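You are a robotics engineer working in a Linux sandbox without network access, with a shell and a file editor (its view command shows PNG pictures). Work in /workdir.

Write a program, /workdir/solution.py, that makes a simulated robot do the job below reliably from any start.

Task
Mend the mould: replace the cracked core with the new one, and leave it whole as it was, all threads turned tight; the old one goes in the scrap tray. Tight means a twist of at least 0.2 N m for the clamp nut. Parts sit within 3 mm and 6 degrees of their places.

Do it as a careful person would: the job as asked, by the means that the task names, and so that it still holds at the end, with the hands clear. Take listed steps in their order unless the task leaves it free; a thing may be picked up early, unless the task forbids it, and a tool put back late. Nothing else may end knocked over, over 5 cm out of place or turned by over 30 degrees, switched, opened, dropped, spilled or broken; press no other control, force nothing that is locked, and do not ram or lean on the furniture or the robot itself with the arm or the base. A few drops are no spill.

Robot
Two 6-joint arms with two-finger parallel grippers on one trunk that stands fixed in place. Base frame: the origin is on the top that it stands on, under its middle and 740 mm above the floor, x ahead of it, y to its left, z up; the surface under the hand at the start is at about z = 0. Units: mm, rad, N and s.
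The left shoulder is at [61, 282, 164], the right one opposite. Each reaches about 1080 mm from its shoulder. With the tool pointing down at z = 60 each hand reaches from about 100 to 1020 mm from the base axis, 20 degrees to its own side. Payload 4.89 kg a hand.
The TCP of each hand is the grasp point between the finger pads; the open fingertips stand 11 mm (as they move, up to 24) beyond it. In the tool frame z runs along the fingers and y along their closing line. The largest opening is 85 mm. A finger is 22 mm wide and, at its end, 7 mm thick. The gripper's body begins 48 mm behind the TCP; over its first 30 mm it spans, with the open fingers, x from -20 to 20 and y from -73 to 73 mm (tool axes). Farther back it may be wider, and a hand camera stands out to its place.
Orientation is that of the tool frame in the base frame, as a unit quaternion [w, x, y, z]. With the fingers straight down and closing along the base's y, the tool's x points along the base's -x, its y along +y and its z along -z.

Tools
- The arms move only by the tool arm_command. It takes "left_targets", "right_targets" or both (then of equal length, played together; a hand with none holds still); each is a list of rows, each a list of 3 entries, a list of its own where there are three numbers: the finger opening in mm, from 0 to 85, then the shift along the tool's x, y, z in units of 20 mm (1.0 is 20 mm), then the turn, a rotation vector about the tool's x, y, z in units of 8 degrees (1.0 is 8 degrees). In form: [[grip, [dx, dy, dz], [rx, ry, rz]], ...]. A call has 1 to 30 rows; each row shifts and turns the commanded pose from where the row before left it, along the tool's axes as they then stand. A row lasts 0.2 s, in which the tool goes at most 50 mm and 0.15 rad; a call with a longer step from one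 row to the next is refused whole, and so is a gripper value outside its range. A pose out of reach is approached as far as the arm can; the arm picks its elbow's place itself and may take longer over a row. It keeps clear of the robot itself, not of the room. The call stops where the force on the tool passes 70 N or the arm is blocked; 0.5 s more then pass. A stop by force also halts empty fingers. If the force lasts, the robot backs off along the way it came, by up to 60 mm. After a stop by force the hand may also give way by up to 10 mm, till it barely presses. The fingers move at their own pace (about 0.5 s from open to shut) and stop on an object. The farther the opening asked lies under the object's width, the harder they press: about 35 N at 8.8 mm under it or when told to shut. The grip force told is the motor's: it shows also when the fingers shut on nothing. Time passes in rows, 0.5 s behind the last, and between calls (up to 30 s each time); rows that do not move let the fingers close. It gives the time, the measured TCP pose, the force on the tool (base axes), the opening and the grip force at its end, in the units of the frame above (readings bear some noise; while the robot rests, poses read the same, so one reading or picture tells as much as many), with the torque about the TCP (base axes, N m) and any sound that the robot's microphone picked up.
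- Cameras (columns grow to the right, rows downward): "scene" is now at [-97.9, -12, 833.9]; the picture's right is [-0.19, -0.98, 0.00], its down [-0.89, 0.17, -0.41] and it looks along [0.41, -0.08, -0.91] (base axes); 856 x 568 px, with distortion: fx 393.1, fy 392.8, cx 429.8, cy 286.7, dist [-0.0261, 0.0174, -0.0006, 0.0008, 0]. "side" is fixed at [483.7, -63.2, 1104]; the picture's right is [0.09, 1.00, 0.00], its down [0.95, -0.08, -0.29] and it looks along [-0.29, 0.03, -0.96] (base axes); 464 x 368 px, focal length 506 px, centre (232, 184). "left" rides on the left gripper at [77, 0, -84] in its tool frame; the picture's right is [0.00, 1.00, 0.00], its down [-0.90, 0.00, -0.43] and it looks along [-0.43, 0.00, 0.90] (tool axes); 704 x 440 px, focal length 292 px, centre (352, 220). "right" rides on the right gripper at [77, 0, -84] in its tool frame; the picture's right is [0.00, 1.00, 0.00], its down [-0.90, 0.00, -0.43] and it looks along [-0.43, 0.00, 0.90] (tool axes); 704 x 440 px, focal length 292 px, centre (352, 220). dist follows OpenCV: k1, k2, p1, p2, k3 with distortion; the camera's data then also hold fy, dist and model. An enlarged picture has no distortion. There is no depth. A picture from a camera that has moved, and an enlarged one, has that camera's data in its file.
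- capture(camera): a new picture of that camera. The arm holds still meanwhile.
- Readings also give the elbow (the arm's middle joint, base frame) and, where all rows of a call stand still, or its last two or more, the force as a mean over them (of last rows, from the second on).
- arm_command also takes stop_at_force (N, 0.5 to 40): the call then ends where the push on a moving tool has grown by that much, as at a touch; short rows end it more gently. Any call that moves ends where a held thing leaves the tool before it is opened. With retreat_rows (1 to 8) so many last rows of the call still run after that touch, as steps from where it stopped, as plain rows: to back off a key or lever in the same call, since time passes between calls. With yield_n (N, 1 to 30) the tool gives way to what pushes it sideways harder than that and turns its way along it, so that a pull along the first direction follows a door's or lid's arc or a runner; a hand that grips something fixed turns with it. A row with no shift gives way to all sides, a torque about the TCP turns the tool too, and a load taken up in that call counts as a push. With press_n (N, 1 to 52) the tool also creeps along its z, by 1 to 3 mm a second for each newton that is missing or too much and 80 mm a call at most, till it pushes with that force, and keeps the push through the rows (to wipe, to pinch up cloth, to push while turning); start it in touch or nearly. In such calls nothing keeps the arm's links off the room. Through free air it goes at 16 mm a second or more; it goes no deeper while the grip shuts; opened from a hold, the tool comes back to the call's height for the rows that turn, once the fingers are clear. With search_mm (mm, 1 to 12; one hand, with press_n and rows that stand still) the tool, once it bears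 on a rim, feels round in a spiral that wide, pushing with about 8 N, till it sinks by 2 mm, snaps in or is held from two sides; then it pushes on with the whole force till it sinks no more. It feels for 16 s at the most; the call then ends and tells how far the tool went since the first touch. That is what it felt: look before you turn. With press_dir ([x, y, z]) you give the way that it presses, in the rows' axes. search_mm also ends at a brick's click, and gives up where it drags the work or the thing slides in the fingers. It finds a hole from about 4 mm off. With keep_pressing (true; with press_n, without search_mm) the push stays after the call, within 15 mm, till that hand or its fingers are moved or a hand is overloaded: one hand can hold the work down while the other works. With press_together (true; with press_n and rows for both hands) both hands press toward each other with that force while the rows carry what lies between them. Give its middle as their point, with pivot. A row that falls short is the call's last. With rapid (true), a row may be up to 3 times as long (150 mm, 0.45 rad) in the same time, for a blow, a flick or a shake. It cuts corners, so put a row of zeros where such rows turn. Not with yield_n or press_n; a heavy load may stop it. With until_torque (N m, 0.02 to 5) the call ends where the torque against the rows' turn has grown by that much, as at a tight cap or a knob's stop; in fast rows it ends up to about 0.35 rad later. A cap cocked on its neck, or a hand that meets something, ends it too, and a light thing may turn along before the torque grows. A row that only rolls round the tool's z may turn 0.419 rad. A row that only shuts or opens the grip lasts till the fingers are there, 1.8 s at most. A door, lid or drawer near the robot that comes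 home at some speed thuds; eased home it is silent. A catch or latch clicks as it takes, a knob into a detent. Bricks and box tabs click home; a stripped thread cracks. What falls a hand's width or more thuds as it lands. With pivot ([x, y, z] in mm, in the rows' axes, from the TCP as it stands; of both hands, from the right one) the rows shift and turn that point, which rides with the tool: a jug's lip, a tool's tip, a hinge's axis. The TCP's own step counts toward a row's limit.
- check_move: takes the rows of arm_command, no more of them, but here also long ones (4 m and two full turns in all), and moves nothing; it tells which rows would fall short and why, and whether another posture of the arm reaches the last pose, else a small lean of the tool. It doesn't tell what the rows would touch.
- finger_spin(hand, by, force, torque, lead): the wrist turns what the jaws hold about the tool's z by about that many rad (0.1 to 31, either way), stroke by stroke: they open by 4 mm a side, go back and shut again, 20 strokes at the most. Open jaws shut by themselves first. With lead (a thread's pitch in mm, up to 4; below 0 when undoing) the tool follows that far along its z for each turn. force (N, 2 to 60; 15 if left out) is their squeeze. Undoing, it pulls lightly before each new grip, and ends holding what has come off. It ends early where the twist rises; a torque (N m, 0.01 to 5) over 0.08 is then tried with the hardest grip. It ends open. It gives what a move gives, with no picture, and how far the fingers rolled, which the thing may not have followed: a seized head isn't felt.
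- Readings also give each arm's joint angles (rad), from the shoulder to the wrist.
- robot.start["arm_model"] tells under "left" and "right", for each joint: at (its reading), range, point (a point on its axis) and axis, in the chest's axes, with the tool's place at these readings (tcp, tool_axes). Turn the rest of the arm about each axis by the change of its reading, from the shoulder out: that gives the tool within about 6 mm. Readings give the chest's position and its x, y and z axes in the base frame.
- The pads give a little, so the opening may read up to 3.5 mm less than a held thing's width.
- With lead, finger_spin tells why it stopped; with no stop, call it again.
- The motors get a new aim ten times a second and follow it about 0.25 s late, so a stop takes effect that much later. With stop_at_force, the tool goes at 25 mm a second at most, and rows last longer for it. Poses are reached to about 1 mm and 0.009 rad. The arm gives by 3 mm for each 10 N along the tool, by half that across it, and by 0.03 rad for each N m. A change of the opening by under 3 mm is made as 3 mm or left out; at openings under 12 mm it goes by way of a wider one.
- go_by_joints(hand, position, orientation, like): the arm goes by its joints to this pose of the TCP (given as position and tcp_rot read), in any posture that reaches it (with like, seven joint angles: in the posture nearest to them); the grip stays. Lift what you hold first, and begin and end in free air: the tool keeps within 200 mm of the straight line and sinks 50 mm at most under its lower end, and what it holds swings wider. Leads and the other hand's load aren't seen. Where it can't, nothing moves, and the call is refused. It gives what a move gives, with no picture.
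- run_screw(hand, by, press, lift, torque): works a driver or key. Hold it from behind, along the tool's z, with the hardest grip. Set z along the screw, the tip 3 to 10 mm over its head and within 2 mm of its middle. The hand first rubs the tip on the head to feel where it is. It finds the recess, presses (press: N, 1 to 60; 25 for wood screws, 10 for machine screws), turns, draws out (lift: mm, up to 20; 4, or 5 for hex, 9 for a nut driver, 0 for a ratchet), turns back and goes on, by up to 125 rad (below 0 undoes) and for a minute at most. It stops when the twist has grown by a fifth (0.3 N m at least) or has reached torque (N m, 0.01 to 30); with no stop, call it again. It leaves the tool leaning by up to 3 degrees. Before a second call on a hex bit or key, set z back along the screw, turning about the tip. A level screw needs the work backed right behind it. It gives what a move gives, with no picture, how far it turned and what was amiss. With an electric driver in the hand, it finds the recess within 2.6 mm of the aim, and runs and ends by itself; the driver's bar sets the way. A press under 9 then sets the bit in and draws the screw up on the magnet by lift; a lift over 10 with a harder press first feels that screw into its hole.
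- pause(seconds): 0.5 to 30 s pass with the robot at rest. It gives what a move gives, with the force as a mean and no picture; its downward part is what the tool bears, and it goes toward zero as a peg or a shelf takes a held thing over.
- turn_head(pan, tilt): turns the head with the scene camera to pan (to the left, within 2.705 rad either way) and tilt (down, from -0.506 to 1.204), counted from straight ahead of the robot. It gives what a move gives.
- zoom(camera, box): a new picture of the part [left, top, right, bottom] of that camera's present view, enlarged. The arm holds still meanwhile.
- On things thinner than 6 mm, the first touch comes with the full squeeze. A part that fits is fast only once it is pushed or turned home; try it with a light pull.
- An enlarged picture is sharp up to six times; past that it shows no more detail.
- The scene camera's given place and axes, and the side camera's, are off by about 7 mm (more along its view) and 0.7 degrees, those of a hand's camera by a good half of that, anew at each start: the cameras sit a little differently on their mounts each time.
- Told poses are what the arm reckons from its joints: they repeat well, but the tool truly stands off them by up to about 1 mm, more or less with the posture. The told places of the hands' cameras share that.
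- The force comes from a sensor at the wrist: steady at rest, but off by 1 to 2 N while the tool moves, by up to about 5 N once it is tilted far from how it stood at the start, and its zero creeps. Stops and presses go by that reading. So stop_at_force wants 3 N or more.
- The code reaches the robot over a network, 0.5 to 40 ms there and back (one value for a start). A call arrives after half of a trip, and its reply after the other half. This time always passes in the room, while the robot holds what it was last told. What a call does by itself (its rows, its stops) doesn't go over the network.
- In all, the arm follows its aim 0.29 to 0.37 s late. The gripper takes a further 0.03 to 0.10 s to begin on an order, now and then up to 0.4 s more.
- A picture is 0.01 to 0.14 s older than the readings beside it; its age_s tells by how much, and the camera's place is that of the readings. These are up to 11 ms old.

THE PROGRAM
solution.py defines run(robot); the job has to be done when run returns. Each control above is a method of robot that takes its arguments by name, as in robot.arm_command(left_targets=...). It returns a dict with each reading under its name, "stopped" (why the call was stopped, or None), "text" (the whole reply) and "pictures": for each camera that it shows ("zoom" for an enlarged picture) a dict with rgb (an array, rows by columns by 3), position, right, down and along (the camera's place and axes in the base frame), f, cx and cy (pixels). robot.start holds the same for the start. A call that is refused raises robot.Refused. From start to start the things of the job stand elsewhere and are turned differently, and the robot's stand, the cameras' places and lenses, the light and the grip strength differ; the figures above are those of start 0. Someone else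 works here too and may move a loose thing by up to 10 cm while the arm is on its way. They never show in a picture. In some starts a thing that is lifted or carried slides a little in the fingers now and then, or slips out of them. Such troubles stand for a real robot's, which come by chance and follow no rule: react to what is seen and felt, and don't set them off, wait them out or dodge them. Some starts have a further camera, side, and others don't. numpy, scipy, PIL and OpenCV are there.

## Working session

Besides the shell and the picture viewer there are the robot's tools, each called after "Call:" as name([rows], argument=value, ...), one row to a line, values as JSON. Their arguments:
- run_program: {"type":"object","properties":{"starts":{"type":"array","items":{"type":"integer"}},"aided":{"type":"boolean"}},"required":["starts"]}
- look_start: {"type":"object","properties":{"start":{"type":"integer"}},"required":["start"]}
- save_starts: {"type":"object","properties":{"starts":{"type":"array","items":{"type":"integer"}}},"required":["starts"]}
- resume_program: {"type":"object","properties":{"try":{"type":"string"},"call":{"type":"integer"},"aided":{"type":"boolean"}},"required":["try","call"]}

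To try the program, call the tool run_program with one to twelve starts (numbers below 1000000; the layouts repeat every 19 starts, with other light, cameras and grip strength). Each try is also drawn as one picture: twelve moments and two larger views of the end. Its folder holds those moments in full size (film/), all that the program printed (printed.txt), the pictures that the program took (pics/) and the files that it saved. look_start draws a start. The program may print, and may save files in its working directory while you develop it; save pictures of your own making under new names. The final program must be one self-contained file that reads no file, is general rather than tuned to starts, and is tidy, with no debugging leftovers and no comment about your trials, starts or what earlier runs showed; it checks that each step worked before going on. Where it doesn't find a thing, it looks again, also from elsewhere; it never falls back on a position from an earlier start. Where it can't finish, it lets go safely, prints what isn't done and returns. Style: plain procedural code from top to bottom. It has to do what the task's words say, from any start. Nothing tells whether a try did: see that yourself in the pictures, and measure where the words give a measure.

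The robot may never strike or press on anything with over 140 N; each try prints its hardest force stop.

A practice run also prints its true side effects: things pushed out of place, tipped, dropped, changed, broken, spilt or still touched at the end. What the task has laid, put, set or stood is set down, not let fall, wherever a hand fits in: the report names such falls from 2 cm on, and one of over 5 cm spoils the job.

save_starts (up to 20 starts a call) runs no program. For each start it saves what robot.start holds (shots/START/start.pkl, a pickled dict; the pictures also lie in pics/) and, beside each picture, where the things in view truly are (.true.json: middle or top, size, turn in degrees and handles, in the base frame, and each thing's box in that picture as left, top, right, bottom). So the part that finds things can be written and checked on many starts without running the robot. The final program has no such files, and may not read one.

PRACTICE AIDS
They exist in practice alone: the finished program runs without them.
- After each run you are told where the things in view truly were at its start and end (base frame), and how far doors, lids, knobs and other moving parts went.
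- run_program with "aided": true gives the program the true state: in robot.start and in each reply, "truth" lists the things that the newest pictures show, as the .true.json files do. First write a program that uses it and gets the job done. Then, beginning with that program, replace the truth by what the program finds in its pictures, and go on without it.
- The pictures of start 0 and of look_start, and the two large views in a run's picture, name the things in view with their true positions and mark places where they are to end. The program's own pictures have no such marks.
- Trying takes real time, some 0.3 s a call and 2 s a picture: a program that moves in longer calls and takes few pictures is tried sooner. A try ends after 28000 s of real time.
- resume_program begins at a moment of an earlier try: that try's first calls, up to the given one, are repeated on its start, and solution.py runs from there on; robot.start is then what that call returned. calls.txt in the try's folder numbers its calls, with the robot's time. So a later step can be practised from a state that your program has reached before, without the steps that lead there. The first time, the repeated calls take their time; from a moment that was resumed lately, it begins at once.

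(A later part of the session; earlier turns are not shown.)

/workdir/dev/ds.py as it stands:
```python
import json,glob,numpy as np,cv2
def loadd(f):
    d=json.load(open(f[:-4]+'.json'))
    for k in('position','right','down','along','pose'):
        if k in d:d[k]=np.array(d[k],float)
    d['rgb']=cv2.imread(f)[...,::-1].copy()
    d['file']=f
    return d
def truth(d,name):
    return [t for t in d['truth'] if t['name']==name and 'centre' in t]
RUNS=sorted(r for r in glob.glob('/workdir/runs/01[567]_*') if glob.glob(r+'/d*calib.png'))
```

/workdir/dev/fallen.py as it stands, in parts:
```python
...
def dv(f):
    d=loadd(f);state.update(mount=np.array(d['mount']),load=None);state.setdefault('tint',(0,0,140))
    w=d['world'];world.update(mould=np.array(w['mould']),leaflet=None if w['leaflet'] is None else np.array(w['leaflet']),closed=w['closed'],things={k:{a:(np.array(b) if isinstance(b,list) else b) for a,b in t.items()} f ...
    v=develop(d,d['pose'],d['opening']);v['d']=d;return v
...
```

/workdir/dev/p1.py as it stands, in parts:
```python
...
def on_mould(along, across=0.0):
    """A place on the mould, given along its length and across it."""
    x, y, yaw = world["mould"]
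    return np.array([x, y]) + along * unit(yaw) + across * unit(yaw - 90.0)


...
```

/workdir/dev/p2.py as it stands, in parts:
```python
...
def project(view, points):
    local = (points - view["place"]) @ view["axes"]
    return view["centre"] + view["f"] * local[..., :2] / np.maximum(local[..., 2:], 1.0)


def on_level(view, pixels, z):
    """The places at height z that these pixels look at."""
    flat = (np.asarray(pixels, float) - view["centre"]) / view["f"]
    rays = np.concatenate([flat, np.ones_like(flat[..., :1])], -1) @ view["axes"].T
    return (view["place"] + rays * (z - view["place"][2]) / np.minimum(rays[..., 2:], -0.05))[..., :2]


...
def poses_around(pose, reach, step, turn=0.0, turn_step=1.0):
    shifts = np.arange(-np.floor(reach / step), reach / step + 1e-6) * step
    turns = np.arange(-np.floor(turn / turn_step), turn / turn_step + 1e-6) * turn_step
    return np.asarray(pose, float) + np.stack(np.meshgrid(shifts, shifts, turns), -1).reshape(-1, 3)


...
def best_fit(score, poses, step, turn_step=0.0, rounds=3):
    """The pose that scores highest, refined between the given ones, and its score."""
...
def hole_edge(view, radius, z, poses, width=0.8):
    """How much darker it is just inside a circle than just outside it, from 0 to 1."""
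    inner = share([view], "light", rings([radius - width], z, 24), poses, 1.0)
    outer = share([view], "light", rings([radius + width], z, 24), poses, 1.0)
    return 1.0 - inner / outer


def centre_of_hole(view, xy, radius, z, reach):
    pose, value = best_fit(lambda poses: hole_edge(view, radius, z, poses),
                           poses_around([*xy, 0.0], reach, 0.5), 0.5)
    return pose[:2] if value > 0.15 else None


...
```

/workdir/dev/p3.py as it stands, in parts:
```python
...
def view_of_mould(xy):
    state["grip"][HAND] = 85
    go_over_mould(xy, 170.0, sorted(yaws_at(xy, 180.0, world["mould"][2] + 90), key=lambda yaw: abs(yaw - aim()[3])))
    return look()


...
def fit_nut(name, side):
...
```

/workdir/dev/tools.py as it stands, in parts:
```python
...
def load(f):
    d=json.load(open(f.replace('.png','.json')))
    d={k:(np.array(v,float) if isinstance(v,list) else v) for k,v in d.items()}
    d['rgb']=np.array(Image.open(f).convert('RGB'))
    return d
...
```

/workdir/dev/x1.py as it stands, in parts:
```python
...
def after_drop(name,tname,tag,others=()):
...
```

```bash
cd /workdir/dev; cat > t6.py <<'E'
from fallen import *
import collections
out=collections.defaultdict(list);tiles=[]
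for f in sorted(glob.glob('/workdir/runs/018_*/d*view_of_mould.png')+glob.glob('/workdir/runs/019_*/d*view_of_mould.png')+glob.glob('/workdir/runs/018_*/d*fit_nut.png')+glob.glob('/workdir/runs/019_*/d*after_drop.png')):
    d=json.load(open(f[:-4]+'.json'))
    if d['pose'][2]>200 or d['pose'][2]<150 or np.linalg.norm(np.array(d['pose'][:2])-d['world']['mould'][:2])>75:continue
    v=dv(f);T=[t for t in d['truth'] if 'centre' in t]
    def at(xy,z,dz=5):
        for t in T:
            if np.linalg.norm(np.array(t['centre'][:2])-xy)<3 and abs(t['centre'][2]-z)<dz and t['name']!='guide bush' and t['name']!='sprue bush':return t['name']
        return 'none'
    def m(xy,z,b):
        p,val=best_fit(lambda poses: hole_edge(v,b,z,poses),poses_around([*xy,0],1.0,0.5),0.5,rounds=1)
        h=centre_of_hole(v,xy,b,z,5.0)
        return round(val,2),(-1 if h is None else round(float(np.linalg.norm(h-xy)),1))
    closed=at(on_mould(0),83)=='cavity plate'
    for s in(-1,1):
        if not closed:
            xy=on_mould(26*s);n=at(xy,73)
            out['pocket '+n].append(m(xy,86,3.1))
            if len(tiles)<40 and (n=='none' or len(out['pocket '+n])<5):
                x,y=project(v,np.array([*xy,86])).astype(int);tiles.append(cv2.resize(v['d']['rgb'][max(y-40,0):y+40,x-40:x+40,::-1],(160,160),interpolation=cv2.INTER_CUBIC))
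        xy=on_mould(68*s);out['stud '+at(xy,114)].append(m(xy,121,4.3))
        out['bush '+str(closed)+at(xy,114)].append(m(xy,106,7.3))
    out['sprue '+str(closed)].append(m(on_mould(0),116,2.1))
for k,x in sorted(out.items()):print(k,sorted(x,reverse=True)[:14],'...',sorted(x)[:6])
while len(tiles)%8:tiles.append(tiles[0]*0)
cv2.imwrite('/tmp/m.png',np.vstack([np.hstack(tiles[i:i+8]) for i in range(0,len(tiles),8)]))
v=dv(sorted(glob.glob('/workdir/runs/018_start1/d*view_of_mould.png'))[0])
for f in sorted(glob.glob('/workdir/runs/018_start1/d00[4-7]*.png')):
    v=dv(f);n,lab,st,cen=cv2.connectedComponentsWithStats(((v['red']>0.5)&(v['free']>0)).astype(np.uint8))
    for k in range(1,n):
        if 30<st[k,4]<900:print(f[-28:],[(z,on_level(v,cen[k],z)-on_mould(0)) for z in(45,55)])
E
python3 t6.py
```

```text
bush Falsenone [(0.36, 0.7), (0.3, 3.1), (0.29, 1.3), (0.28, 3.5), (0.27, 7.7), (0.27, 7.0), (0.27, 3.0), (0.25, 6.1), (0.24, 7.2), (0.24, 0.7), (0.23, 3.6), (0.21, 3.2), (0.18, 0.1), (0.16, 3.8)] ... [(-1.0, -1), (-1.0, -1), (-0.08, -1), (-0.06, -1), (-0.06, -1), (-0.05, -1)]
bush Trueclamp nut [(0.12, 4.9), (0.11, -1), (0.1, -1), (0.09, 6.8), (0.07, -1), (0.06, -1), (0.06, -1), (0.06, -1), (-1.0, -1), (-1.0, -1), (-1.0, -1), (-1.0, -1)] ... [(-1.0, -1), (-1.0, -1), (-1.0, -1), (-1.0, -1), (0.06, -1), (0.06, -1)]
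bush Truenone [(0.69, 0.4), (0.67, 0.3), (0.56, 0.3), (0.54, 0.3), (0.54, 0.2), (0.51, 0.4), (0.51, 0.4), (0.5, 0.4), (0.48, 0.4), (0.45, 0.1), (0.44, 0.6), (0.44, 0.4), (0.42, 0.6), (0.36, 0.3)] ... [(-1.0, -1), (-1.0, -1), (-1.0, -1), (-1.0, -1), (0.31, 0.1), (0.36, 0.1)]
pocket cracked core [(0.22, 0.5), (0.1, 4.8), (0.06, -1), (0.02, -1), (-0.01, 4.5), (-0.02, 4.3), (-0.02, -1), (-0.04, -1), (-0.05, 4.9), (-0.05, 4.6), (-0.08, 4.9), (-0.08, 4.8), (-0.12, 4.3), (-0.25, 4.3)] ... [(-0.25, 4.3), (-0.12, 4.3), (-0.08, 4.8), (-0.08, 4.9), (-0.05, 4.6), (-0.05, 4.9)]
pocket new core [(0.51, 0.4), (0.47, 0.1), (0.42, 0.4), (0.33, 0.4)] ... [(0.33, 0.4), (0.42, 0.4), (0.47, 0.1), (0.51, 0.4)]
pocket none [(0.62, 0.6), (0.2, 5.5), (0.19, 5.1), (0.17, 5.3), (0.16, 4.9), (0.15, 6.1), (0.15, 5.4), (0.15, 4.6), (0.15, 3.4), (0.14, 5.0), (0.12, 4.7), (0.11, 6.8), (0.11, 5.2), (0.11, 4.8)] ... [(-0.25, 5.2), (-0.15, 4.7), (-0.09, 6.1), (-0.07, 4.8), (-0.06, 5.3), (-0.04, 5.5)]
pocket sound core [(0.54, 0.4), (0.53, 0.4), (0.51, 0.5), (0.5, 0.8), (0.5, 0.3), (0.48, 0.4), (0.48, 0.3), (0.47, 0.9), (0.47, 0.6), (0.46, 0.5), (0.46, 0.5), (0.45, 0.3), (0.44, 0.2), (0.44, 0.2)] ... [(0.25, 0.5), (0.27, 0.4), (0.29, 0.1), (0.29, 0.4), (0.29, 0.4), (0.29, 0.4)]
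sprue False [(0.46, 2.4), (0.31, 6.8), (0.27, 2.7), (0.26, 6.6), (0.26, 3.1), (0.19, 6.3), (0.19, 2.1), (0.18, 4.9), (0.17, 4.8), (0.15, 4.3), (0.13, 7.6), (0.13, -1), (0.11, 3.0), (0.11, 3.0)] ... [(-0.02, 3.4), (-0.01, -1), (-0.01, 3.8), (0.0, -1), (0.0, -1), (0.0, -1)]
sprue True [(0.72, 0.4), (0.7, 0.8), (0.69, 0.8), (0.69, 0.8), (0.68, 1.3), (0.6, 1.2), (0.6, 1.1), (0.6, 0.6), (0.57, 1.0), (0.56, 0.5), (0.53, 0.8), (0.45, 1.8), (0.45, 0.3), (0.43, 0.8)] ... [(0.36, 1.3), (0.42, 0.8), (0.43, 0.8), (0.45, 0.3), (0.45, 1.8), (0.53, 0.8)]
stud clamp nut [(0.35, 0.2), (0.34, 0.1), (0.32, 0.5), (0.3, 0.3), (0.28, 0.3), (0.22, 0.5), (0.22, 0.5), (0.2, 0.6), (-1.0, -1), (-1.0, -1), (-1.0, -1), (-1.0, -1)] ... [(-1.0, -1), (-1.0, -1), (-1.0, -1), (-1.0, -1), (0.2, 0.6), (0.22, 0.5)]
stud none [(0.32, 0.7), (0.29, 6.9), (0.27, 8.1), (0.21, 7.6), (0.18, 6.9), (0.17, 6.4), (0.17, 5.5), (0.15, 3.6), (0.14, 6.9), (0.14, 6.8), (0.13, 7.7), (0.13, 3.4), (0.12, 6.7), (0.11, 7.0)] ... [(-1.0, -1), (-1.0, -1), (-1.0, -1), (-1.0, -1), (-1.0, -1), (-1.0, -1)]
rt1/d004_find_everything.png [(45, array([194.8,  93.2])), (55, array([185.7,  92.5]))]
rt1/d004_find_everything.png [(45, array([-45.8, -59.4])), (55, array([-43.7, -53.1]))]
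rt1/d005_find_everything.png [(45, array([-33.2, -52.9])), (55, array([-35.2, -50.5]))]
rt1/d006_find_everything.png [(45, array([232.6, -43.6])), (55, array([221.8, -45.2]))]
rt1/d006_find_everything.png [(45, array([-40.6, -41.3])), (55, array([-38.7, -43. ]))]
```

View /tmp/m.png

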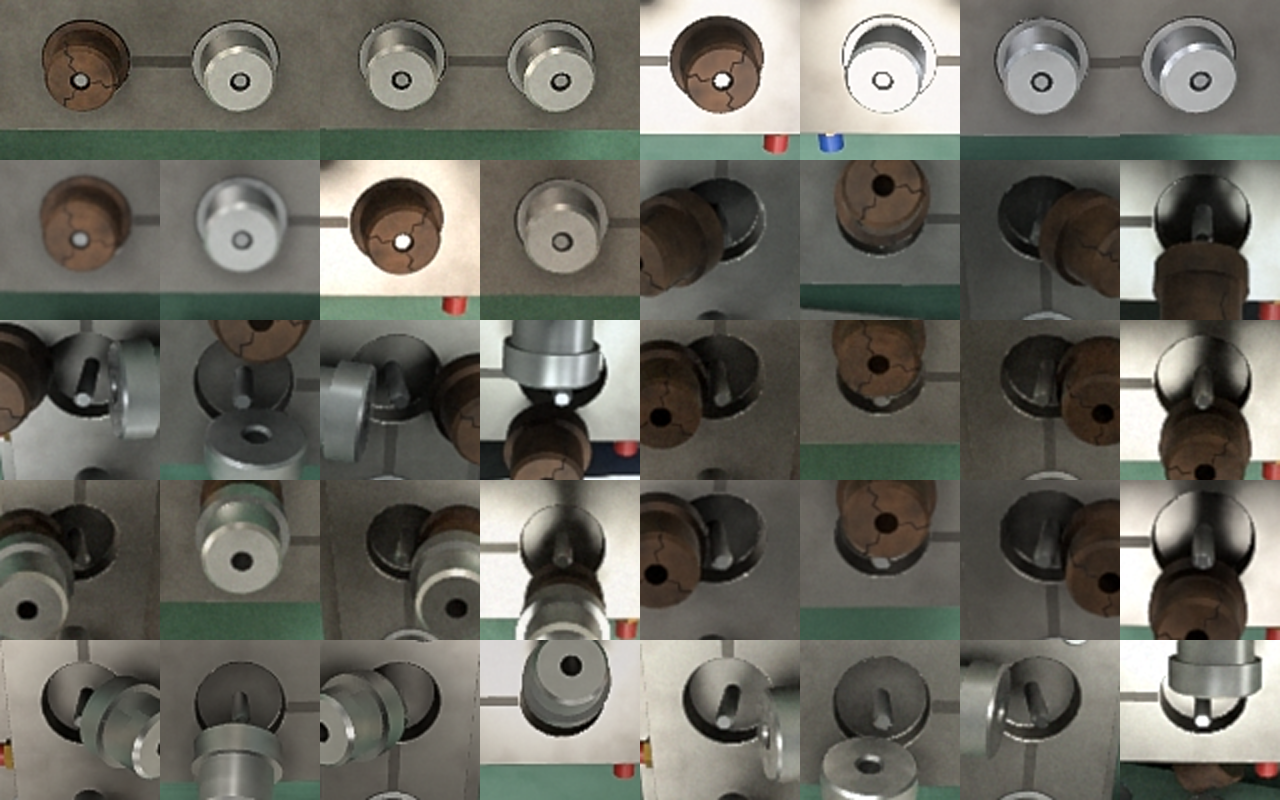

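```bash
cd /workdir; ls dev; cat dev/build.sh; cat dev/p1.py
```

```text
a1.py
a2.py
build.sh
ds.py
e1.py
e2.py
e3.py
e4.py
e5.py
e6.py
e7.py
e8.py
fallen.py
fit.py
hooks.py
lib0.py
mont.py
moved.py
p1.py
p2.py
p3.py
t1.py
t2.py
t3.py
t4.py
t5.py
t6.py
tools.py
x1.py
cd /workdir/dev
if [ "$1" = final ]; then cat p1.py p2.py p3.py > ../solution.py; else cat p1.py p2.py p3.py hooks.py $2 > ../solution.py; fi
python3 -m py_compile ../solution.py && wc -l ../solution.py
"""Replace the cracked core of a clamped mould with the new one, using the right hand and its camera."""
import re

import cv2
import numpy as np
from scipy.optimize import least_squares
from scipy.spatial.transform import Rotation

HAND = "right"
ARM_BASE = {"right": np.array([60.0, -420.0]), "left": np.array([60.0, 420.0])}
WRIST_OFFSET = 127.0
WRIST_LENGTH = 242.0
ROLL_RANGE = 166.0
PARKED_HEADING = -40.0
CAMERA_PLACE = np.array([77.0, 0.0, -84.0])
PAD_DEPTH = 16.5

BENCH = (-130.0, 700.0, 620.0)
MAT_COLOUR = (-0.31, 0.16)
SURVEY_HEIGHT = 340.0
SURVEY = ((200, -200, 0), (200, 110, 0), (350, 110, 0), (350, 110, 180), (300, -180, 180), (200, -230, -90),
          (230, -60, 90), (230, 260, 0), (380, -300, 0), (260, 260, 180))

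# The mould's measures, in mm from its middle and from the bench.
STUD_OFFSET = 68.0
POCKET_OFFSET = 26.0
POCKET_FLOOR = 60.0
PLATE_SEAT = 70.0
NUT_SEAT = 106.0
NUT_TOP = 121.0
SPRUE_TOP = 116.0
PITCH = 1.25
TWIST = 0.36

# For each kind of thing: half its footprint, its height, and how it is seen and held.
# "hang" is the height of the TCP over its foot, "width" its width between the fingers.
KINDS = {
    "nut": dict(box=(14, 14), height=15.0, hang=26.4, width=27, opening=44, colour="brass", radius=14.0, bore=4.3),
    "core": dict(box=(15, 15), height=26.0, hang=36.5, width=24, opening=46, colour="steel", radius=12.0, bore=3.1),
    "scrap": dict(box=(15, 15), height=26.0, hang=36.5, width=24, opening=46, colour="rust", radius=12.0, bore=3.1),
    "plate": dict(box=(85, 28), height=46.0, hang=23.0, width=56, opening=80),
    "tray": dict(box=(65, 50), height=32.0)}
THINGS = {"first nut": "nut", "second nut": "nut", "new core": "core", "cracked core": "scrap",
          "cavity plate": "plate", "scrap tray": "tray"}

state = {}
world = {}


class Failed(Exception):
    """A step of the job could not be done."""


class Dropped(Exception):
    """What the hand carried has left the fingers."""


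# ---------------------------------------------------------------- motion

def orient(yaw, tilt=0.0):
    return Rotation.from_euler("ZY", [yaw, 180.0 + tilt], degrees=True).as_matrix()


def unit(angle):
    return np.array([np.cos(np.radians(angle)), np.sin(np.radians(angle))])


def tip_reach(opening):
    return float(np.interp(opening, [0, 10, 28, 40, 56, 70, 85], [25.1, 25.0, 23.9, 22.7, 20.1, 16.5, 11.0]))


def heading(xy, hand=HAND):
    """Direction of the arm's plane, which is also the middle of the wrist's roll range."""
    d = np.asarray(xy[:2], float) - ARM_BASE[hand]
    lean = np.degrees(np.arcsin(min(1.0, WRIST_OFFSET / np.hypot(*d))))
    return np.degrees(np.arctan2(d[1], d[0])) + (lean if hand == "left" else -lean)


def reading(name, hand=HAND):
    return np.array(state["reply"][hand + "_" + name], float)


def measured(hand=HAND):
    """The hand's pose as [x, y, z, yaw, tilt] and as a rotation matrix."""
    w, x, y, z = reading("tcp_rot", hand)
    rot = Rotation.from_quat([x, y, z, w]).as_matrix()
    joints = np.degrees(reading("joint angles", hand))
    rough = (joints[0] - joints[6]) * (1 if hand == "right" else -1)
    yaw = np.degrees(np.arctan2(-rot[0, 1], rot[1, 1]))
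    yaw += 360.0 * round((rough - yaw) / 360.0)
    tilt = np.degrees(np.arctan2(rot[2, 0], -rot[2, 2]))
    return np.array([*reading("position", hand), yaw, tilt]), rot


def resync(hand=HAND):
    state["aim"][hand], state["rot"][hand] = measured(hand)


def aim(hand=HAND):
    return state["aim"][hand].copy()


def line(start, goal, step, turn=8.0):
    """Poses from start to goal, one for each row, easing in and out."""
    need = max(np.linalg.norm(goal[:3] - start[:3]) / step, np.linalg.norm(goal[3:] - start[3:]) / turn, 1e-6)
    count = max(1, int(np.ceil(need)))
    if count < 3:
        weights = np.ones(count)
    else:
        weights = np.concatenate([[0.3, 0.7], np.ones(count - 2), [0.7, 0.3]])
    return [start + (goal - start) * part for part in np.cumsum(weights) / weights.sum()]


def rows_for(poses, hand=HAND):
    place, rot, rows = aim(hand)[:3], state["rot"][hand], []
    for pose in poses:
        after = orient(pose[3], pose[4])
        turn = Rotation.from_matrix(rot.T @ after).as_rotvec(degrees=True)
        rows.append([float(state["grip"][hand]), (rot.T @ (pose[:3] - place) / 20.0).tolist(), (turn / 8.0).tolist()])
        place, rot = pose[:3], after
    return rows


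def play(poses, rest=0, hand=HAND, **options):
    """Run the hand through the poses; returns why it stopped, or an empty text."""
    poses = list(poses) + [poses[-1]] * rest
    level = orient(*aim(hand)[3:])
    if "search_mm" in options:
        state["rot"][hand] = level
    elif Rotation.from_matrix(level.T @ state["rot"][hand]).magnitude() > 0.002:
        poses.insert(0, aim(hand))
    why = ""
    while poses and not why:
        part, poses, start = poses[:30], poses[30:], aim(hand)
        state["reply"] = state["robot"].arm_command(**{hand + "_targets": rows_for(part, hand)}, **options)
        why = state["reply"]["stopped"] or ""
        now, goal = measured(hand)[0], part[-1].copy()
        if "on the row's line" in why:
            way = goal - start
            goal = start + way * np.clip((now - start)[:3] @ way[:3] / max(way[:3] @ way[:3], 1e-9), -1, 1)
        if "press_n" in options or (why and "on the row's line" not in why):
            resync(hand)
        elif np.linalg.norm(now[:3] - goal[:3]) > 5.0 or np.abs(now[3:] - goal[3:]).max() > 5.0:
            resync(hand)
            why = why or "fell short"
        else:
            state["aim"][hand], state["rot"][hand] = goal, orient(goal[3], goal[4])
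        if state["load"] and ("left the tool" in why or not grips(state["load"]["kind"])):
            raise Dropped
    return why


def move(xy=None, z=None, yaw=None, tilt=None, step=35.0, turn=8.0, rest=0, **options):
    start, goal = aim(), aim()
    for where, value in ((slice(0, 2), xy), (2, z), (3, yaw), (4, tilt)):
        if value is not None:
            goal[where] = value
    return play(line(start, goal, step, turn), rest, **options)


def feel_to(z, force=5.0, step=3.0):
    """Go slowly up or down to z; returns whether something stopped the hand on the way."""
    return bool(move(z=z, step=step, stop_at_force=force))


def line_up(xy):
    """Trim the hand's place until its reading agrees with xy."""
    for _ in range(3):
        if np.linalg.norm(reading("position")[:2] - xy) < 0.4:
            break
        state["aim"][HAND][:3] = reading("position")
        move(xy=xy, rest=1)


def set_grip(opening):
    state["grip"][HAND] = opening
    play([aim()], rest=1)


def grips(kind):
    return abs(reading("opening") - kind["width"]) < 6.0


def reachable(poses):
    """How many of these poses the arm can run through, by its own account."""
    fine, index, last = [], [], aim()
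    for number, pose in enumerate(poses):
        count = int(np.ceil(max(np.abs(pose[3:] - last[3:]).max() / 120.0, 1)))
        fine += [last + (pose - last) * (i + 1) / count for i in range(count)]
        index += [number] * count
        last = pose
    try:
        text = state["robot"].check_move(**{HAND + "_targets": rows_for(fine)})["text"]
    except state["robot"].Refused:
        return 0
    short = re.search(r"short\D*(\d+)", text)
    return index[min(int(short.group(1)), len(index)) - 1] if short else len(poses)


def fold_left_arm():
    """Draw the left arm up over its own base, with its shoulder turned away from the bench's middle."""
    start = aim("left")
    first = heading(start, "left")
    reach = (start[:2] - ARM_BASE["left"]) @ unit(first)
    poses, last = [], start
    for ahead, z, direction in ((reach, start[2] + 70, first), (330.0, 590.0, first), (130.0, 660.0, first),
                                *((130.0, 660.0, a) for a in np.linspace(first, PARKED_HEADING, 9)[1:])):
        xy = ARM_BASE["left"] + ahead * unit(direction) + WRIST_OFFSET * unit(direction - 90.0)
        pose = np.array([*xy, z, start[3] + direction - first, 0.0])
        poses += line(last, pose, 40.0)
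        last = pose
    return play(poses, hand="left")


# ---------------------------------------------------------------- clearance

def on_mould(along, across=0.0):
    """A place on the mould, given along its length and across it."""
    x, y, yaw = world["mould"]
    return np.array([x, y]) + along * unit(yaw) + across * unit(yaw - 90.0)


def obstacles(without=()):
    """Everything known on the bench as upright boxes: x, y, yaw, half length, half width, top."""
    boxes = [(0, 0, 0, 50, 50, 60), (-20, 0, 0, 92, 32, 100), (0, 0, 0, 18, 18, 900),
             (*ARM_BASE["right"], 0, 80, 80, 240), (*ARM_BASE["left"], 37, 72, 72, 240),
             (*(ARM_BASE["left"] + 125 * unit(PARKED_HEADING - 90)), PARKED_HEADING, 66, 85, 900)]
    if world["mould"] is not None and "mould" not in without:
        x, y, yaw = world["mould"]
        boxes += [(x, y, yaw, 111, 49, 18), (*on_mould(0, -8), yaw, 60, 37, 62), (x, y, yaw, 86, 29, 71),
                  (x, y, yaw, 42, 16, 87)]
        boxes += [(*on_mould(side * STUD_OFFSET), yaw, 8, 8, 122) for side in (-1, 1)]
        if world["closed"]:
            boxes += [(x, y, yaw, 86, 29, 97), (x, y, yaw, 84, 27, 122)]
    if world["leaflet"] is not None:
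        x, y, yaw = world["leaflet"]
        for back in range(0, 140, 10):
            boxes.append((*(np.array([x, y]) + (back + 200) / 2 * unit(yaw)), yaw, (200 - back) / 2, 217,
                          min(268, 2 * back + 20)))
    for name, thing in world["things"].items():
        if name not in without:
            kind = KINDS[THINGS[name]]
            boxes.append((*thing["xy"], thing["yaw"], *kind["box"], thing["floor"] + kind["height"]))
    return np.array(boxes, float)


def clearance(points, boxes):
    """Least distance from the points to the boxes."""
    d = points[:, None, :2] - boxes[None, :, :2]
    c, s = np.cos(np.radians(boxes[:, 2])), np.sin(np.radians(boxes[:, 2]))
    u = np.maximum(np.abs(d[..., 0] * c + d[..., 1] * s) - boxes[:, 3], 0)
    v = np.maximum(np.abs(d[..., 1] * c - d[..., 0] * s) - boxes[:, 4], 0)
    w = np.maximum(points[:, None, 2] - boxes[:, 5], 0)
    return float(np.sqrt((u * u + v * v + w * w).min()))


def grid(xs, ys, z):
    return np.array([(x, y, z) for x in xs for y in ys], float)


def hand_shape(opening):
    """Points on the underside of the fingers, the gripper's body and the camera, in the tool frame."""
    tip, half = tip_reach(opening), opening / 2.0
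    parts = []
    for z, thick, wide in ((tip, 7, 11), (tip - 14, 9, 11), (tip - 28, 15, 11), (tip - 42, 26, 15)):
        ys = np.linspace(half, half + thick, 2 + thick // 14)
        parts.append(grid((-wide, 0, wide), np.concatenate([ys, -ys]), z))
    parts.append(grid((-20, 0, 20), np.linspace(-1, 1, 11) * max(66, half + 31), -46))
    parts.append(np.array([(*(45 * unit(a)), -78) for a in range(0, 360, 30)]))
    parts.append(grid((55, 77, 98), (-24, 0, 24), -68))
    return np.concatenate(parts)


def hand_points(pose, shape):
    """The shape's points and those under the wrist's links, in the base frame."""
    rot = orient(pose[3], pose[4])
    wrist = pose[:3] - WRIST_LENGTH * rot[:, 2]
    ahead = unit(heading(wrist))
    aside = np.array([ahead[1], -ahead[0]])
    links = [(*(wrist[:2] + a * ahead + b * aside), wrist[2] - 55)
             for a, b in ((55, 0), (0, -50), (-100, -60), (-45, 127), (-45, 190), (-150, 190))]
    return np.concatenate([pose[:3] + shape @ rot.T, np.array(links)])


def load_shape():
    """Points on the underside of what the hand carries, in the tool frame."""
    load = state["load"]
    if not load:
        return np.zeros((0, 3))
    length, width = load["kind"]["box"]
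    under = grid(np.linspace(-length, length, 3 + length // 10), (-width, 0, width), 0.0)
    return load["foot"] + under @ orient(0.0, load["tilt"])


def route_clearance(poses, boxes):
    shape = np.concatenate([hand_shape(max(float(reading("opening")), state["grip"][HAND])), load_shape()])
    steps = [pose for a, b in zip(poses, poses[1:]) for pose in line(a, b, 18.0, 12.0)]
    return min(clearance(hand_points(pose, shape), boxes) for pose in steps)


def plan_route(goal, then=None):
    """Poses that lead up, across and down to the goal, clear of the things on the bench and of the robot."""
    start, boxes = aim(), obstacles()
    hang = max([25.0, *load_shape()[:, 2]])
    lowest = max(start[2], goal[2])
    if np.linalg.norm(goal[:2] - start[:2]) > 30 or np.abs(goal[3:] - start[3:]).max() > 15:
        lowest = max(lowest, hang + 60)
    hubs = [(start[:2] + goal[:2]) / 2 + (shift, 0) for shift in (70, -70, 140, -140)]
    best = None
    for z in sorted({lowest, max(lowest, hang + 138), max(lowest, hang + 190), max(lowest, hang + 300)}):
        first, last = np.array([*start[:2], z, *start[3:]]), np.array([*goal[:2], z, *goal[3:]])
        ways = [[], [np.array([*last[:3], *first[3:]])], [np.array([*first[:3], *last[3:]])]]
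        ways += [[np.array([*hub, z, *first[3:]]), np.array([*hub, z, *last[3:]])] for hub in hubs]
        for way in ways:
            across = [first, *way, last]
            if any(abs(pose[3] - heading(pose)) > ROLL_RANGE + 5 for pose in across[1:]):
                continue
            room = route_clearance(across, boxes)
            if room > 1 and (best is None or room > best[0] + 1):
                trial = across + [goal] + ([] if then is None else [then])
                count = reachable(trial)
                if count == len(trial):
                    best = (room, across + [goal])
                elif count >= len(across):
                    return None
                if best and best[0] >= 10:
                    return best[1]
    return best[1] if best else None


def travel(goal, then=None):
    """Go to a pose by a clear route, provided that the pose 'then' can be reached from it."""
    route = plan_route(np.array(goal, float), then)
    if route is None:
        return False
    poses, last = [], aim()
    for pose in route:
        if np.abs(pose - last).max() > 1e-6:
            only_roll = np.abs(np.delete(pose - last, 3)).max() < 1e-6 and abs(pose[4]) < 1e-6
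            poses += line(last, pose, 35.0, 20.0 if only_roll and not state["load"] else 8.0)
            last = pose
    return not play(poses or [last], rest=2)


def raised(pose, by):
    return pose + [0, 0, by, 0, 0]


def yaws_at(xy, spacing=15.0, first=0.0):
    """Turns of the hand, evenly spaced from the first, that the wrist can take at this place."""
    yaws = first % spacing + np.arange(-360.0, 361.0, spacing)
    return [yaw for yaw in yaws if abs(yaw - heading(xy)) <= ROLL_RANGE]


def ranked(poses, shape, without=(), watch=None):
    """The poses that leave the hand room, best first; 'watch' is a point that the camera should see."""
    boxes, rated = obstacles(without), []
    for pose in poses:
        rot = orient(pose[3], pose[4])
        room = clearance(hand_points(pose, shape), boxes)
        wrist = pose[:3] - WRIST_LENGTH * rot[:, 2]
        if room < 1.5 or np.linalg.norm(wrist[:2] - ARM_BASE[HAND]) < 262:
            continue
        value = min(room, 12) - abs(pose[3] - aim()[3]) / 120 - (6 + abs(pose[4]) / 4 if pose[4] else 0)
        if watch is not None:
            eye = pose[:3] + [0, 0, 25] + rot @ CAMERA_PLACE
            value += 0.7 * min(clearance(np.linspace(watch, eye, 14), boxes), 8)
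        rated.append((value, pose))
    return [pose for _, pose in sorted(rated, key=lambda entry: -entry[0])]


def approach(poses, above):
    """Go to stand over the first of the poses that can be reached; returns that pose."""
    for pose in poses[:24]:
        if travel(raised(pose, above), then=pose):
            return pose
    return None
```

```bash
cd /workdir; cat dev/p2.py
```

```text
# ---------------------------------------------------------------- pictures

def place_camera(view):
    """Set the camera's place and axes from the told ones and the mount's measured error."""
    place, axes = view["told"]
    view["place"] = place + axes @ state["mount"][:3]
    view["axes"] = axes @ Rotation.from_rotvec(state["mount"][3:]).as_matrix()
    return view


def project(view, points):
    local = (points - view["place"]) @ view["axes"]
    return view["centre"] + view["f"] * local[..., :2] / np.maximum(local[..., 2:], 1.0)


def on_level(view, pixels, z):
    """The places at height z that these pixels look at."""
    flat = (np.asarray(pixels, float) - view["centre"]) / view["f"]
    rays = np.concatenate([flat, np.ones_like(flat[..., :1])], -1) @ view["axes"].T
    return (view["place"] + rays * (z - view["place"][2]) / np.minimum(rays[..., 2:], -0.05))[..., :2]


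def ramp(value, low, high):
    return np.clip((value - low) / (high - low), 0.0, 1.0)


def finger_mask(view, shape, pose, opening):
    """1 where the gripper does not stand in the camera's way."""
    mask, tip, half = np.ones(shape, np.uint8), tip_reach(opening), opening / 2.0
    finger = np.concatenate([grid((-12, 12), (half - 1, half + 9), tip + 1),
                             grid((-12, 12), (half - 2, half + 14), tip - 38)])
    link = np.concatenate([grid((-18, 18), (half - 6, half + 20), tip - 34), grid((20, 0), (8, 85), -50)])
    palm = grid((24, 0), (-70, 70), -44)
    for part in (finger, finger * [1, -1, 1], link, link * [1, -1, 1], palm):
        corners = project(view, pose[:3] + part @ orient(pose[3], pose[4]).T)
        cv2.fillConvexPoly(mask, cv2.convexHull(corners.round().astype(np.int32)), 0)
    return cv2.erode(mask, np.ones((7, 7), np.uint8)).astype(np.float32)


def develop(picture, pose, opening):
    """Turn a picture into layers that tell how much each pixel looks like each material."""
    view = place_camera({"told": (np.array(picture["position"], float),
                                  np.array([picture[k] for k in ("right", "down", "along")], float).T),
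                         "f": float(picture["f"]), "centre": np.array([picture["cx"], picture["cy"]]) - 0.5})
    rgb = np.asarray(picture["rgb"], np.float32)
    red, green, blue = cv2.split(cv2.GaussianBlur(rgb, (0, 0), 0.9) + 6.0)
    warm, yellow = np.log(red / green), np.log(green / blue)
    mat = (warm < -0.2) & (yellow > 0.03) & (green > 60)
    if mat.mean() > 0.1:
        state["tint"] = (np.median(warm[mat]) - MAT_COLOUR[0], np.median(yellow[mat]) - MAT_COLOUR[1],
                         np.median(green[mat]))
    warm, yellow, level = warm - state["tint"][0], yellow - state["tint"][1], green / state["tint"][2]
    glare = ramp(np.minimum(red, green), 235, 255)
    grey = ramp(warm, -0.16, -0.08) * ramp(warm, 0.24, 0.14) * ramp(np.abs(yellow - 0.04), 0.3, 0.2)
    layers = {
        "free": finger_mask(view, green.shape, pose, opening),
        "light": cv2.GaussianBlur(rgb[..., 0], (0, 0), 0.6) + 12.0,
        "mat": ramp(np.hypot(warm - MAT_COLOUR[0], yellow - MAT_COLOUR[1]), 0.2, 0.12) * ramp(level, 0.15, 0.25),
        "brass": np.maximum(ramp(yellow - warm, 0.12, 0.3) * ramp(warm, -0.12, -0.04) * ramp(yellow, 0.2, 0.4),
                            glare * ramp(yellow, 0.0, 0.15)),
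        "copper": ramp(warm, 0.2, 0.35) * ramp(yellow, 0.25, 0.4) * ramp(level, 0.15, 0.3),
        "red": ramp(warm, 0.3, 0.5) * ramp(yellow, 0.35, 0.25),
        "rust": ramp(warm, 0.12, 0.22) * ramp(yellow, 0.1, 0.2) * ramp(warm - yellow, 0.4, 0.25) * ramp(level, 1.2, 0.9),
        "steel": np.maximum(grey * ramp(level, 0.25, 0.4), glare),
        "paper": grey * ramp(level, 0.55, 0.75),
        "black": ramp(level, 0.7, 0.5) * ramp(warm, -0.22, -0.14) * ramp(warm, 0.25, 0.15)}
    view.update({name: layer.astype(np.float32) for name, layer in layers.items()})
    return view


def look():
    picture = state["robot"].capture(camera=HAND)["pictures"][HAND]
    return develop(picture, measured()[0], float(reading("opening")))


def rings(radii, z, count=12, at=(0.0, 0.0)):
    return np.array([(*(at + r * unit(360.0 * (i + 0.5 * k) / count)), z)
                     for k, r in enumerate(radii) for i in range(count)])


def share(views, layer, points, poses, need=0.6):
    """The layer's mean over a thing's points for each pose (x, y, yaw); NaN where too few are in sight."""
    c, s = np.cos(np.radians(poses[:, 2:])), np.sin(np.radians(poses[:, 2:]))
    places = np.stack(np.broadcast_arrays(poses[:, :1] + c * points[:, 0] - s * points[:, 1],
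                                          poses[:, 1:2] + s * points[:, 0] + c * points[:, 1], points[:, 2]), -1)
    total = weight = 0.0
    for view in views:
        pixels = project(view, places).astype(np.float32)
        free = cv2.remap(view["free"], pixels, None, cv2.INTER_NEAREST)
        total = total + (free * cv2.remap(view[layer], pixels, None, cv2.INTER_LINEAR,
                                          borderMode=cv2.BORDER_REPLICATE)).sum(1)
        weight = weight + free.sum(1)
    return np.where(weight >= need * len(points), total / np.maximum(weight, 1e-6), np.nan)


def poses_around(pose, reach, step, turn=0.0, turn_step=1.0):
    shifts = np.arange(-np.floor(reach / step), reach / step + 1e-6) * step
    turns = np.arange(-np.floor(turn / turn_step), turn / turn_step + 1e-6) * turn_step
    return np.asarray(pose, float) + np.stack(np.meshgrid(shifts, shifts, turns), -1).reshape(-1, 3)


def rate(score, poses):
    values = [score(poses[i:i + 8000]) for i in range(0, len(poses), 8000)]
    return np.nan_to_num(np.concatenate([np.zeros(0), *values]), nan=-1.0)


def best_fit(score, poses, step, turn_step=0.0, rounds=3):
    """The pose that scores highest, refined between the given ones, and its score."""
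    for _ in range(rounds):
        best = poses[rate(score, poses).argmax()]
        step, turn_step = step / 2.0, turn_step / 2.0
        poses = poses_around(best, 2 * step, step, 2 * turn_step, turn_step or 1.0)
    values = rate(score, poses)
    return poses[values.argmax()], float(values.max())


def seeds(view, mask, z, step, turns=(0.0,)):
    """Poses on a grid, wherever the mask's pixels fall on the level z over the bench."""
    rows, columns = np.nonzero(mask & (view["free"] > 0))
    cells = np.unique((on_level(view, np.stack([columns, rows], -1), z) / step).round(), axis=0) * step
    cells = cells[(cells[:, 0] > BENCH[0]) & (cells[:, 0] < BENCH[1]) & (np.abs(cells[:, 1]) < BENCH[2])]
    return np.array([(*cell, turn) for cell in cells for turn in turns]).reshape(-1, 3)


def hole_edge(view, radius, z, poses, width=0.8):
    """How much darker it is just inside a circle than just outside it, from 0 to 1."""
    inner = share([view], "light", rings([radius - width], z, 24), poses, 1.0)
    outer = share([view], "light", rings([radius + width], z, 24), poses, 1.0)
    return 1.0 - inner / outer


def centre_of_hole(view, xy, radius, z, reach):
    pose, value = best_fit(lambda poses: hole_edge(view, radius, z, poses),
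                           poses_around([*xy, 0.0], reach, 0.5), 0.5)
    return pose[:2] if value > 0.15 else None


# ---------------------------------------------------------------- finding things

def find_leaflet(views):
    """The middle of the leaflet's foot and the way it leans."""
    lean = np.array([np.cos(np.radians(63.0)), 0.0, np.sin(np.radians(63.0))])

    def sheet(places):
        return np.array([up * lean + [0.0, aside, 0.0] for aside, up in places])

    inside = sheet([(a, 5) for a in range(-200, 201, 25)] + [(a, up) for a in (-204, 204) for up in range(20, 200, 25)])
    outside = np.concatenate([grid([-7], range(-200, 201, 25), 0),
                              sheet([(a, up) for a in (-218, 218) for up in range(20, 200, 25)])])
    body = sheet([(a, up) for a in range(-180, 181, 60) for up in range(20, 200, 50)])

    def score(poses):
        return (share(views, "paper", inside, poses) + share(views, "mat", outside, poses)
                + 1.0 - share(views, "mat", body, poses)) / 3.0

    poses = np.array([(x, y, yaw) for x in range(150, 660, 8) for y in range(-400, 520, 40)
                      for yaw in range(-45, 46, 3)], float)
    pose = poses[rate(score, poses).argmax()]
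    poses = np.concatenate([poses_around([*(pose[:2] + aside * unit(pose[2] + 90)), pose[2]], 6, 3, 3, 1.5)
                            for aside in range(-160, 161, 10)])
    pose, value = best_fit(score, poses, 4.0, 1.5)
    return pose if value > 0.65 else None


def mould_score(view, poses):
    nuts = [share([view], "brass", rings((7, 11), NUT_TOP, 8, (side * STUD_OFFSET, 0)), poses) for side in (-1, 1)]
    ring = share([view], "black", rings((15, 22), 111), poses)
    sprue = share([view], "steel", rings([5.5], SPRUE_TOP, 8), poses)
    return (nuts[0] * nuts[1]) ** 0.5 * (0.7 * ring + 0.3 * sprue)


def find_mould(views):
    """The closed mould, by its two brass nuts and the black ring between them."""
    best = (None, 0.5)
    for view in views:
        dark = cv2.morphologyEx((view["black"] > 0.5).astype(np.uint8), cv2.MORPH_CLOSE, np.ones((15, 15)))
        poses = seeds(view, dark > 0, 111, 5.0)
        poses = poses[rate(lambda p: share([view], "black", rings((15, 22), 111), p)
                           * share([view], "steel", rings([4.0], SPRUE_TOP, 6), p), poses) > 0.25]
        if len(poses):
            poses = np.concatenate([poses + [0, 0, yaw] for yaw in range(0, 180, 4)])
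            best = max(best, best_fit(lambda p: mould_score(view, p), poses, 5.0, 4.0), key=lambda fit: fit[1])
    return best[0]


def mould_marks(view):
    """The stud ends and the sprue's bore as (along, z, pixel), as far as they are in sight."""
    pose, value = best_fit(lambda p: mould_score(view, p), poses_around(world["mould"], 24, 3, 6, 3), 3.0, 3.0)
    marks = []
    for along, z, radius in ((-STUD_OFFSET, NUT_TOP, 4.3), (STUD_OFFSET, NUT_TOP, 4.3), (0.0, SPRUE_TOP, 2.1)):
        xy = pose[:2] + along * unit(pose[2])
        layer, radii = ("brass", (7, 10, 12)) if along else ("steel", (4, 6, 7))
        xy = best_fit(lambda p: share([view], layer, rings(radii, z), p) * hole_edge(view, radius, z, p),
                      poses_around([*xy, 0.0], 9, 0.75), 0.75, rounds=0)[0][:2]
        xy = centre_of_hole(view, xy, radius, z, 1.0) if value > 0.4 else None
        if xy is not None:
            marks.append((along, z, project(view, np.array([*xy, z]))))
    return marks


def calibrate(views):
    """Solve for the camera's mount and the mould's place together; returns the misfit in pixels."""
    sightings = [(view, mould_marks(view)) for view in views]
    if sum(len(marks) >= 2 for _, marks in sightings) < 3:
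        return np.inf

    def misses(values):
        state["mount"], world["mould"] = values[:6], values[6:]
        found = [project(place_camera(view), np.array([*on_mould(along), z])) - pixel
                 for view, marks in sightings for along, z, pixel in marks]
        return np.concatenate([*found, values[:3] / 12.0, values[3:6] / 0.02])

    fit = least_squares(misses, [*state["mount"], *world["mould"]], loss="soft_l1", f_scale=0.7,
                        x_scale=[1, 1, 1, 0.01, 0.01, 0.01, 1, 1, 1])
    return float(np.percentile(np.abs(misses(fit.x)[:-6]), 80))


def find_trays(view):
    """The red tray as a list of (pose, score), empty unless its outline is well in view."""
    def walls(out, z):
        ends = [grid([side * (65 + out)], np.linspace(-40, 40, 9), z) for side in (-1, 1)]
        return ends + [grid(np.linspace(-55, 55, 9), [side * (50 + out)], z) for side in (-1, 1)]

    def score(poses):
        sides = []
        for inner, upper, lower in zip(zip(walls(-3, 32), walls(-7, 2)), walls(3, 32), walls(3, 0)):
            beyond = np.fmin(share([view], "red", upper, poses, 0.2), share([view], "red", lower, poses, 0.2))
            sides.append(share([view], "red", np.concatenate(inner), poses, 0.2) - beyond)
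        return np.nan_to_num(sides, nan=0.4).mean(0)

    red = cv2.erode((view["red"] > 0.5).astype(np.uint8), np.ones((7, 7))) > 0
    places = seeds(view, red, 16.0, 8.0)
    if len(places) < 30:
        return []
    pose, value = best_fit(score, poses_around([*np.median(places, 0)[:2], 90.0], 42, 6, 90, 7.5), 6.0, 7.5)
    return [(pose, value)] if value > 0.8 else []


def find_plates(view, yaw):
    """The cavity plate on the bench as a list of (pose, score), turned as near to yaw as its shape allows."""
    def ring(poses):
        return share([view], "black", rings((15, 22), 41), poses)

    def score(poses):
        bushes = [share([view], "copper", rings((10, 12.5), 36, 8, (side * STUD_OFFSET, 0)), poses) for side in (-1, 1)]
        return ring(poses) * np.sqrt(np.fmax(*bushes) * np.fmin(*bushes))

    poses = seeds(view, view["steel"] > 0.5, 46, 4.0)
    poses = poses[rate(ring, poses) > 0.6]
    if not len(poses):
        return []
    pose, value = best_fit(score, np.concatenate([poses + [0, 0, yaw + t] for t in range(-90, 90, 4)]), 4.0, 4.0)
    middle = centre_of_hole(view, pose[:2], 2.1, 46, 4.0)
    if value < 0.6 or middle is None:
        return []
    ends = [(side, centre_of_hole(view, middle + side * STUD_OFFSET * unit(pose[2]), 7.3, 36, 5.0)) for side in (-1, 1)]
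    way = sum((side * (end - middle) for side, end in ends if end is not None), unit(pose[2]) * 1e-3)
    return [(np.array([*middle, pose[2] + (np.degrees(np.arctan2(way[1], way[0])) - pose[2] + 180) % 360 - 180]), value)]


def find_round_parts(view, kind, floor=0.0):
    """All nuts or cores that stand upright on the level given, as a list of (pose, score)."""
    top, radius, bore = floor + kind["height"], kind["radius"], kind["bore"]
    face = rings((bore + 2.5, radius - 2.5), top)
    sectors = np.array_split(rings([bore + 2.5], top, 16), 8)

    def score(poses):
        dimmest = np.min([share([view], "light", sector, poses, 1.0) for sector in sectors], 0)
        hole = 1.0 - share([view], "light", rings([bore * 0.4], top, 4), poses) / dimmest
        edge = 1.0 - share([view], kind["colour"], rings([radius + 5.0], top, 16), poses, 0.4)
        return share([view], kind["colour"], face, poses, 0.9) * ramp(hole, 0.05, 0.35) * ramp(edge, 0.0, 0.6)

    light = view["light"]
    pits = (light < 0.85 * cv2.blur(light, (21, 21))) & (cv2.blur(view[kind["colour"]], (21, 21)) > 0.15)
    poses, found = seeds(view, pits, top, 1.5), []
    values = rate(score, poses)
    while len(poses) and values.max() > 0.5:
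        best = poses[values.argmax()]
        xy = centre_of_hole(view, best[:2], bore, top, 1.5)
        if xy is not None:
            found.append((np.array([*xy, 0.0]), float(values.max())))
        values[np.linalg.norm(poses[:, :2] - best[:2], axis=1) < radius] = 0.0
    return found


def spot(name, views):
    """Note where a thing stands on the bench, if one of the views shows it; returns whether one does."""
    kind, known = KINDS[THINGS[name]], world["things"].get(name)
    boxes, sightings = obstacles([name]), []
    for view in views:
        if THINGS[name] == "tray":
            sightings += find_trays(view)
        elif THINGS[name] == "plate":
            sightings += find_plates(view, known["yaw"])
        else:
            for pose, value in find_round_parts(view, kind):
                top = np.array([*pose[:2], kind["height"]])
                behind = on_level(view, project(view, top), 14.0)
                sight = np.linspace([*behind, 14.0], view["place"], 60)
                around = share([view], "mat", rings([kind["radius"] + 14], kind["height"], 16), pose[None], 0.3)[0]
                if clearance(sight, boxes) > 0 and around > 0.3:
                    sightings.append((pose, value))
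    if not sightings:
        return False
    pose = max(sightings, key=lambda s: s[1] - (np.linalg.norm(s[0][:2] - known["xy"]) / 500 if known else 0))[0]
    world["things"][name] = {"xy": pose[:2], "yaw": pose[2], "floor": 0.0}
    return True


def sits_at(view, xy, z, bore):
    """Whether a part's bore is seen where it is when the part is home."""
    hole = centre_of_hole(view, xy, bore, z, 5.0)
    return hole is not None and np.linalg.norm(hole - xy) < 1.6
```

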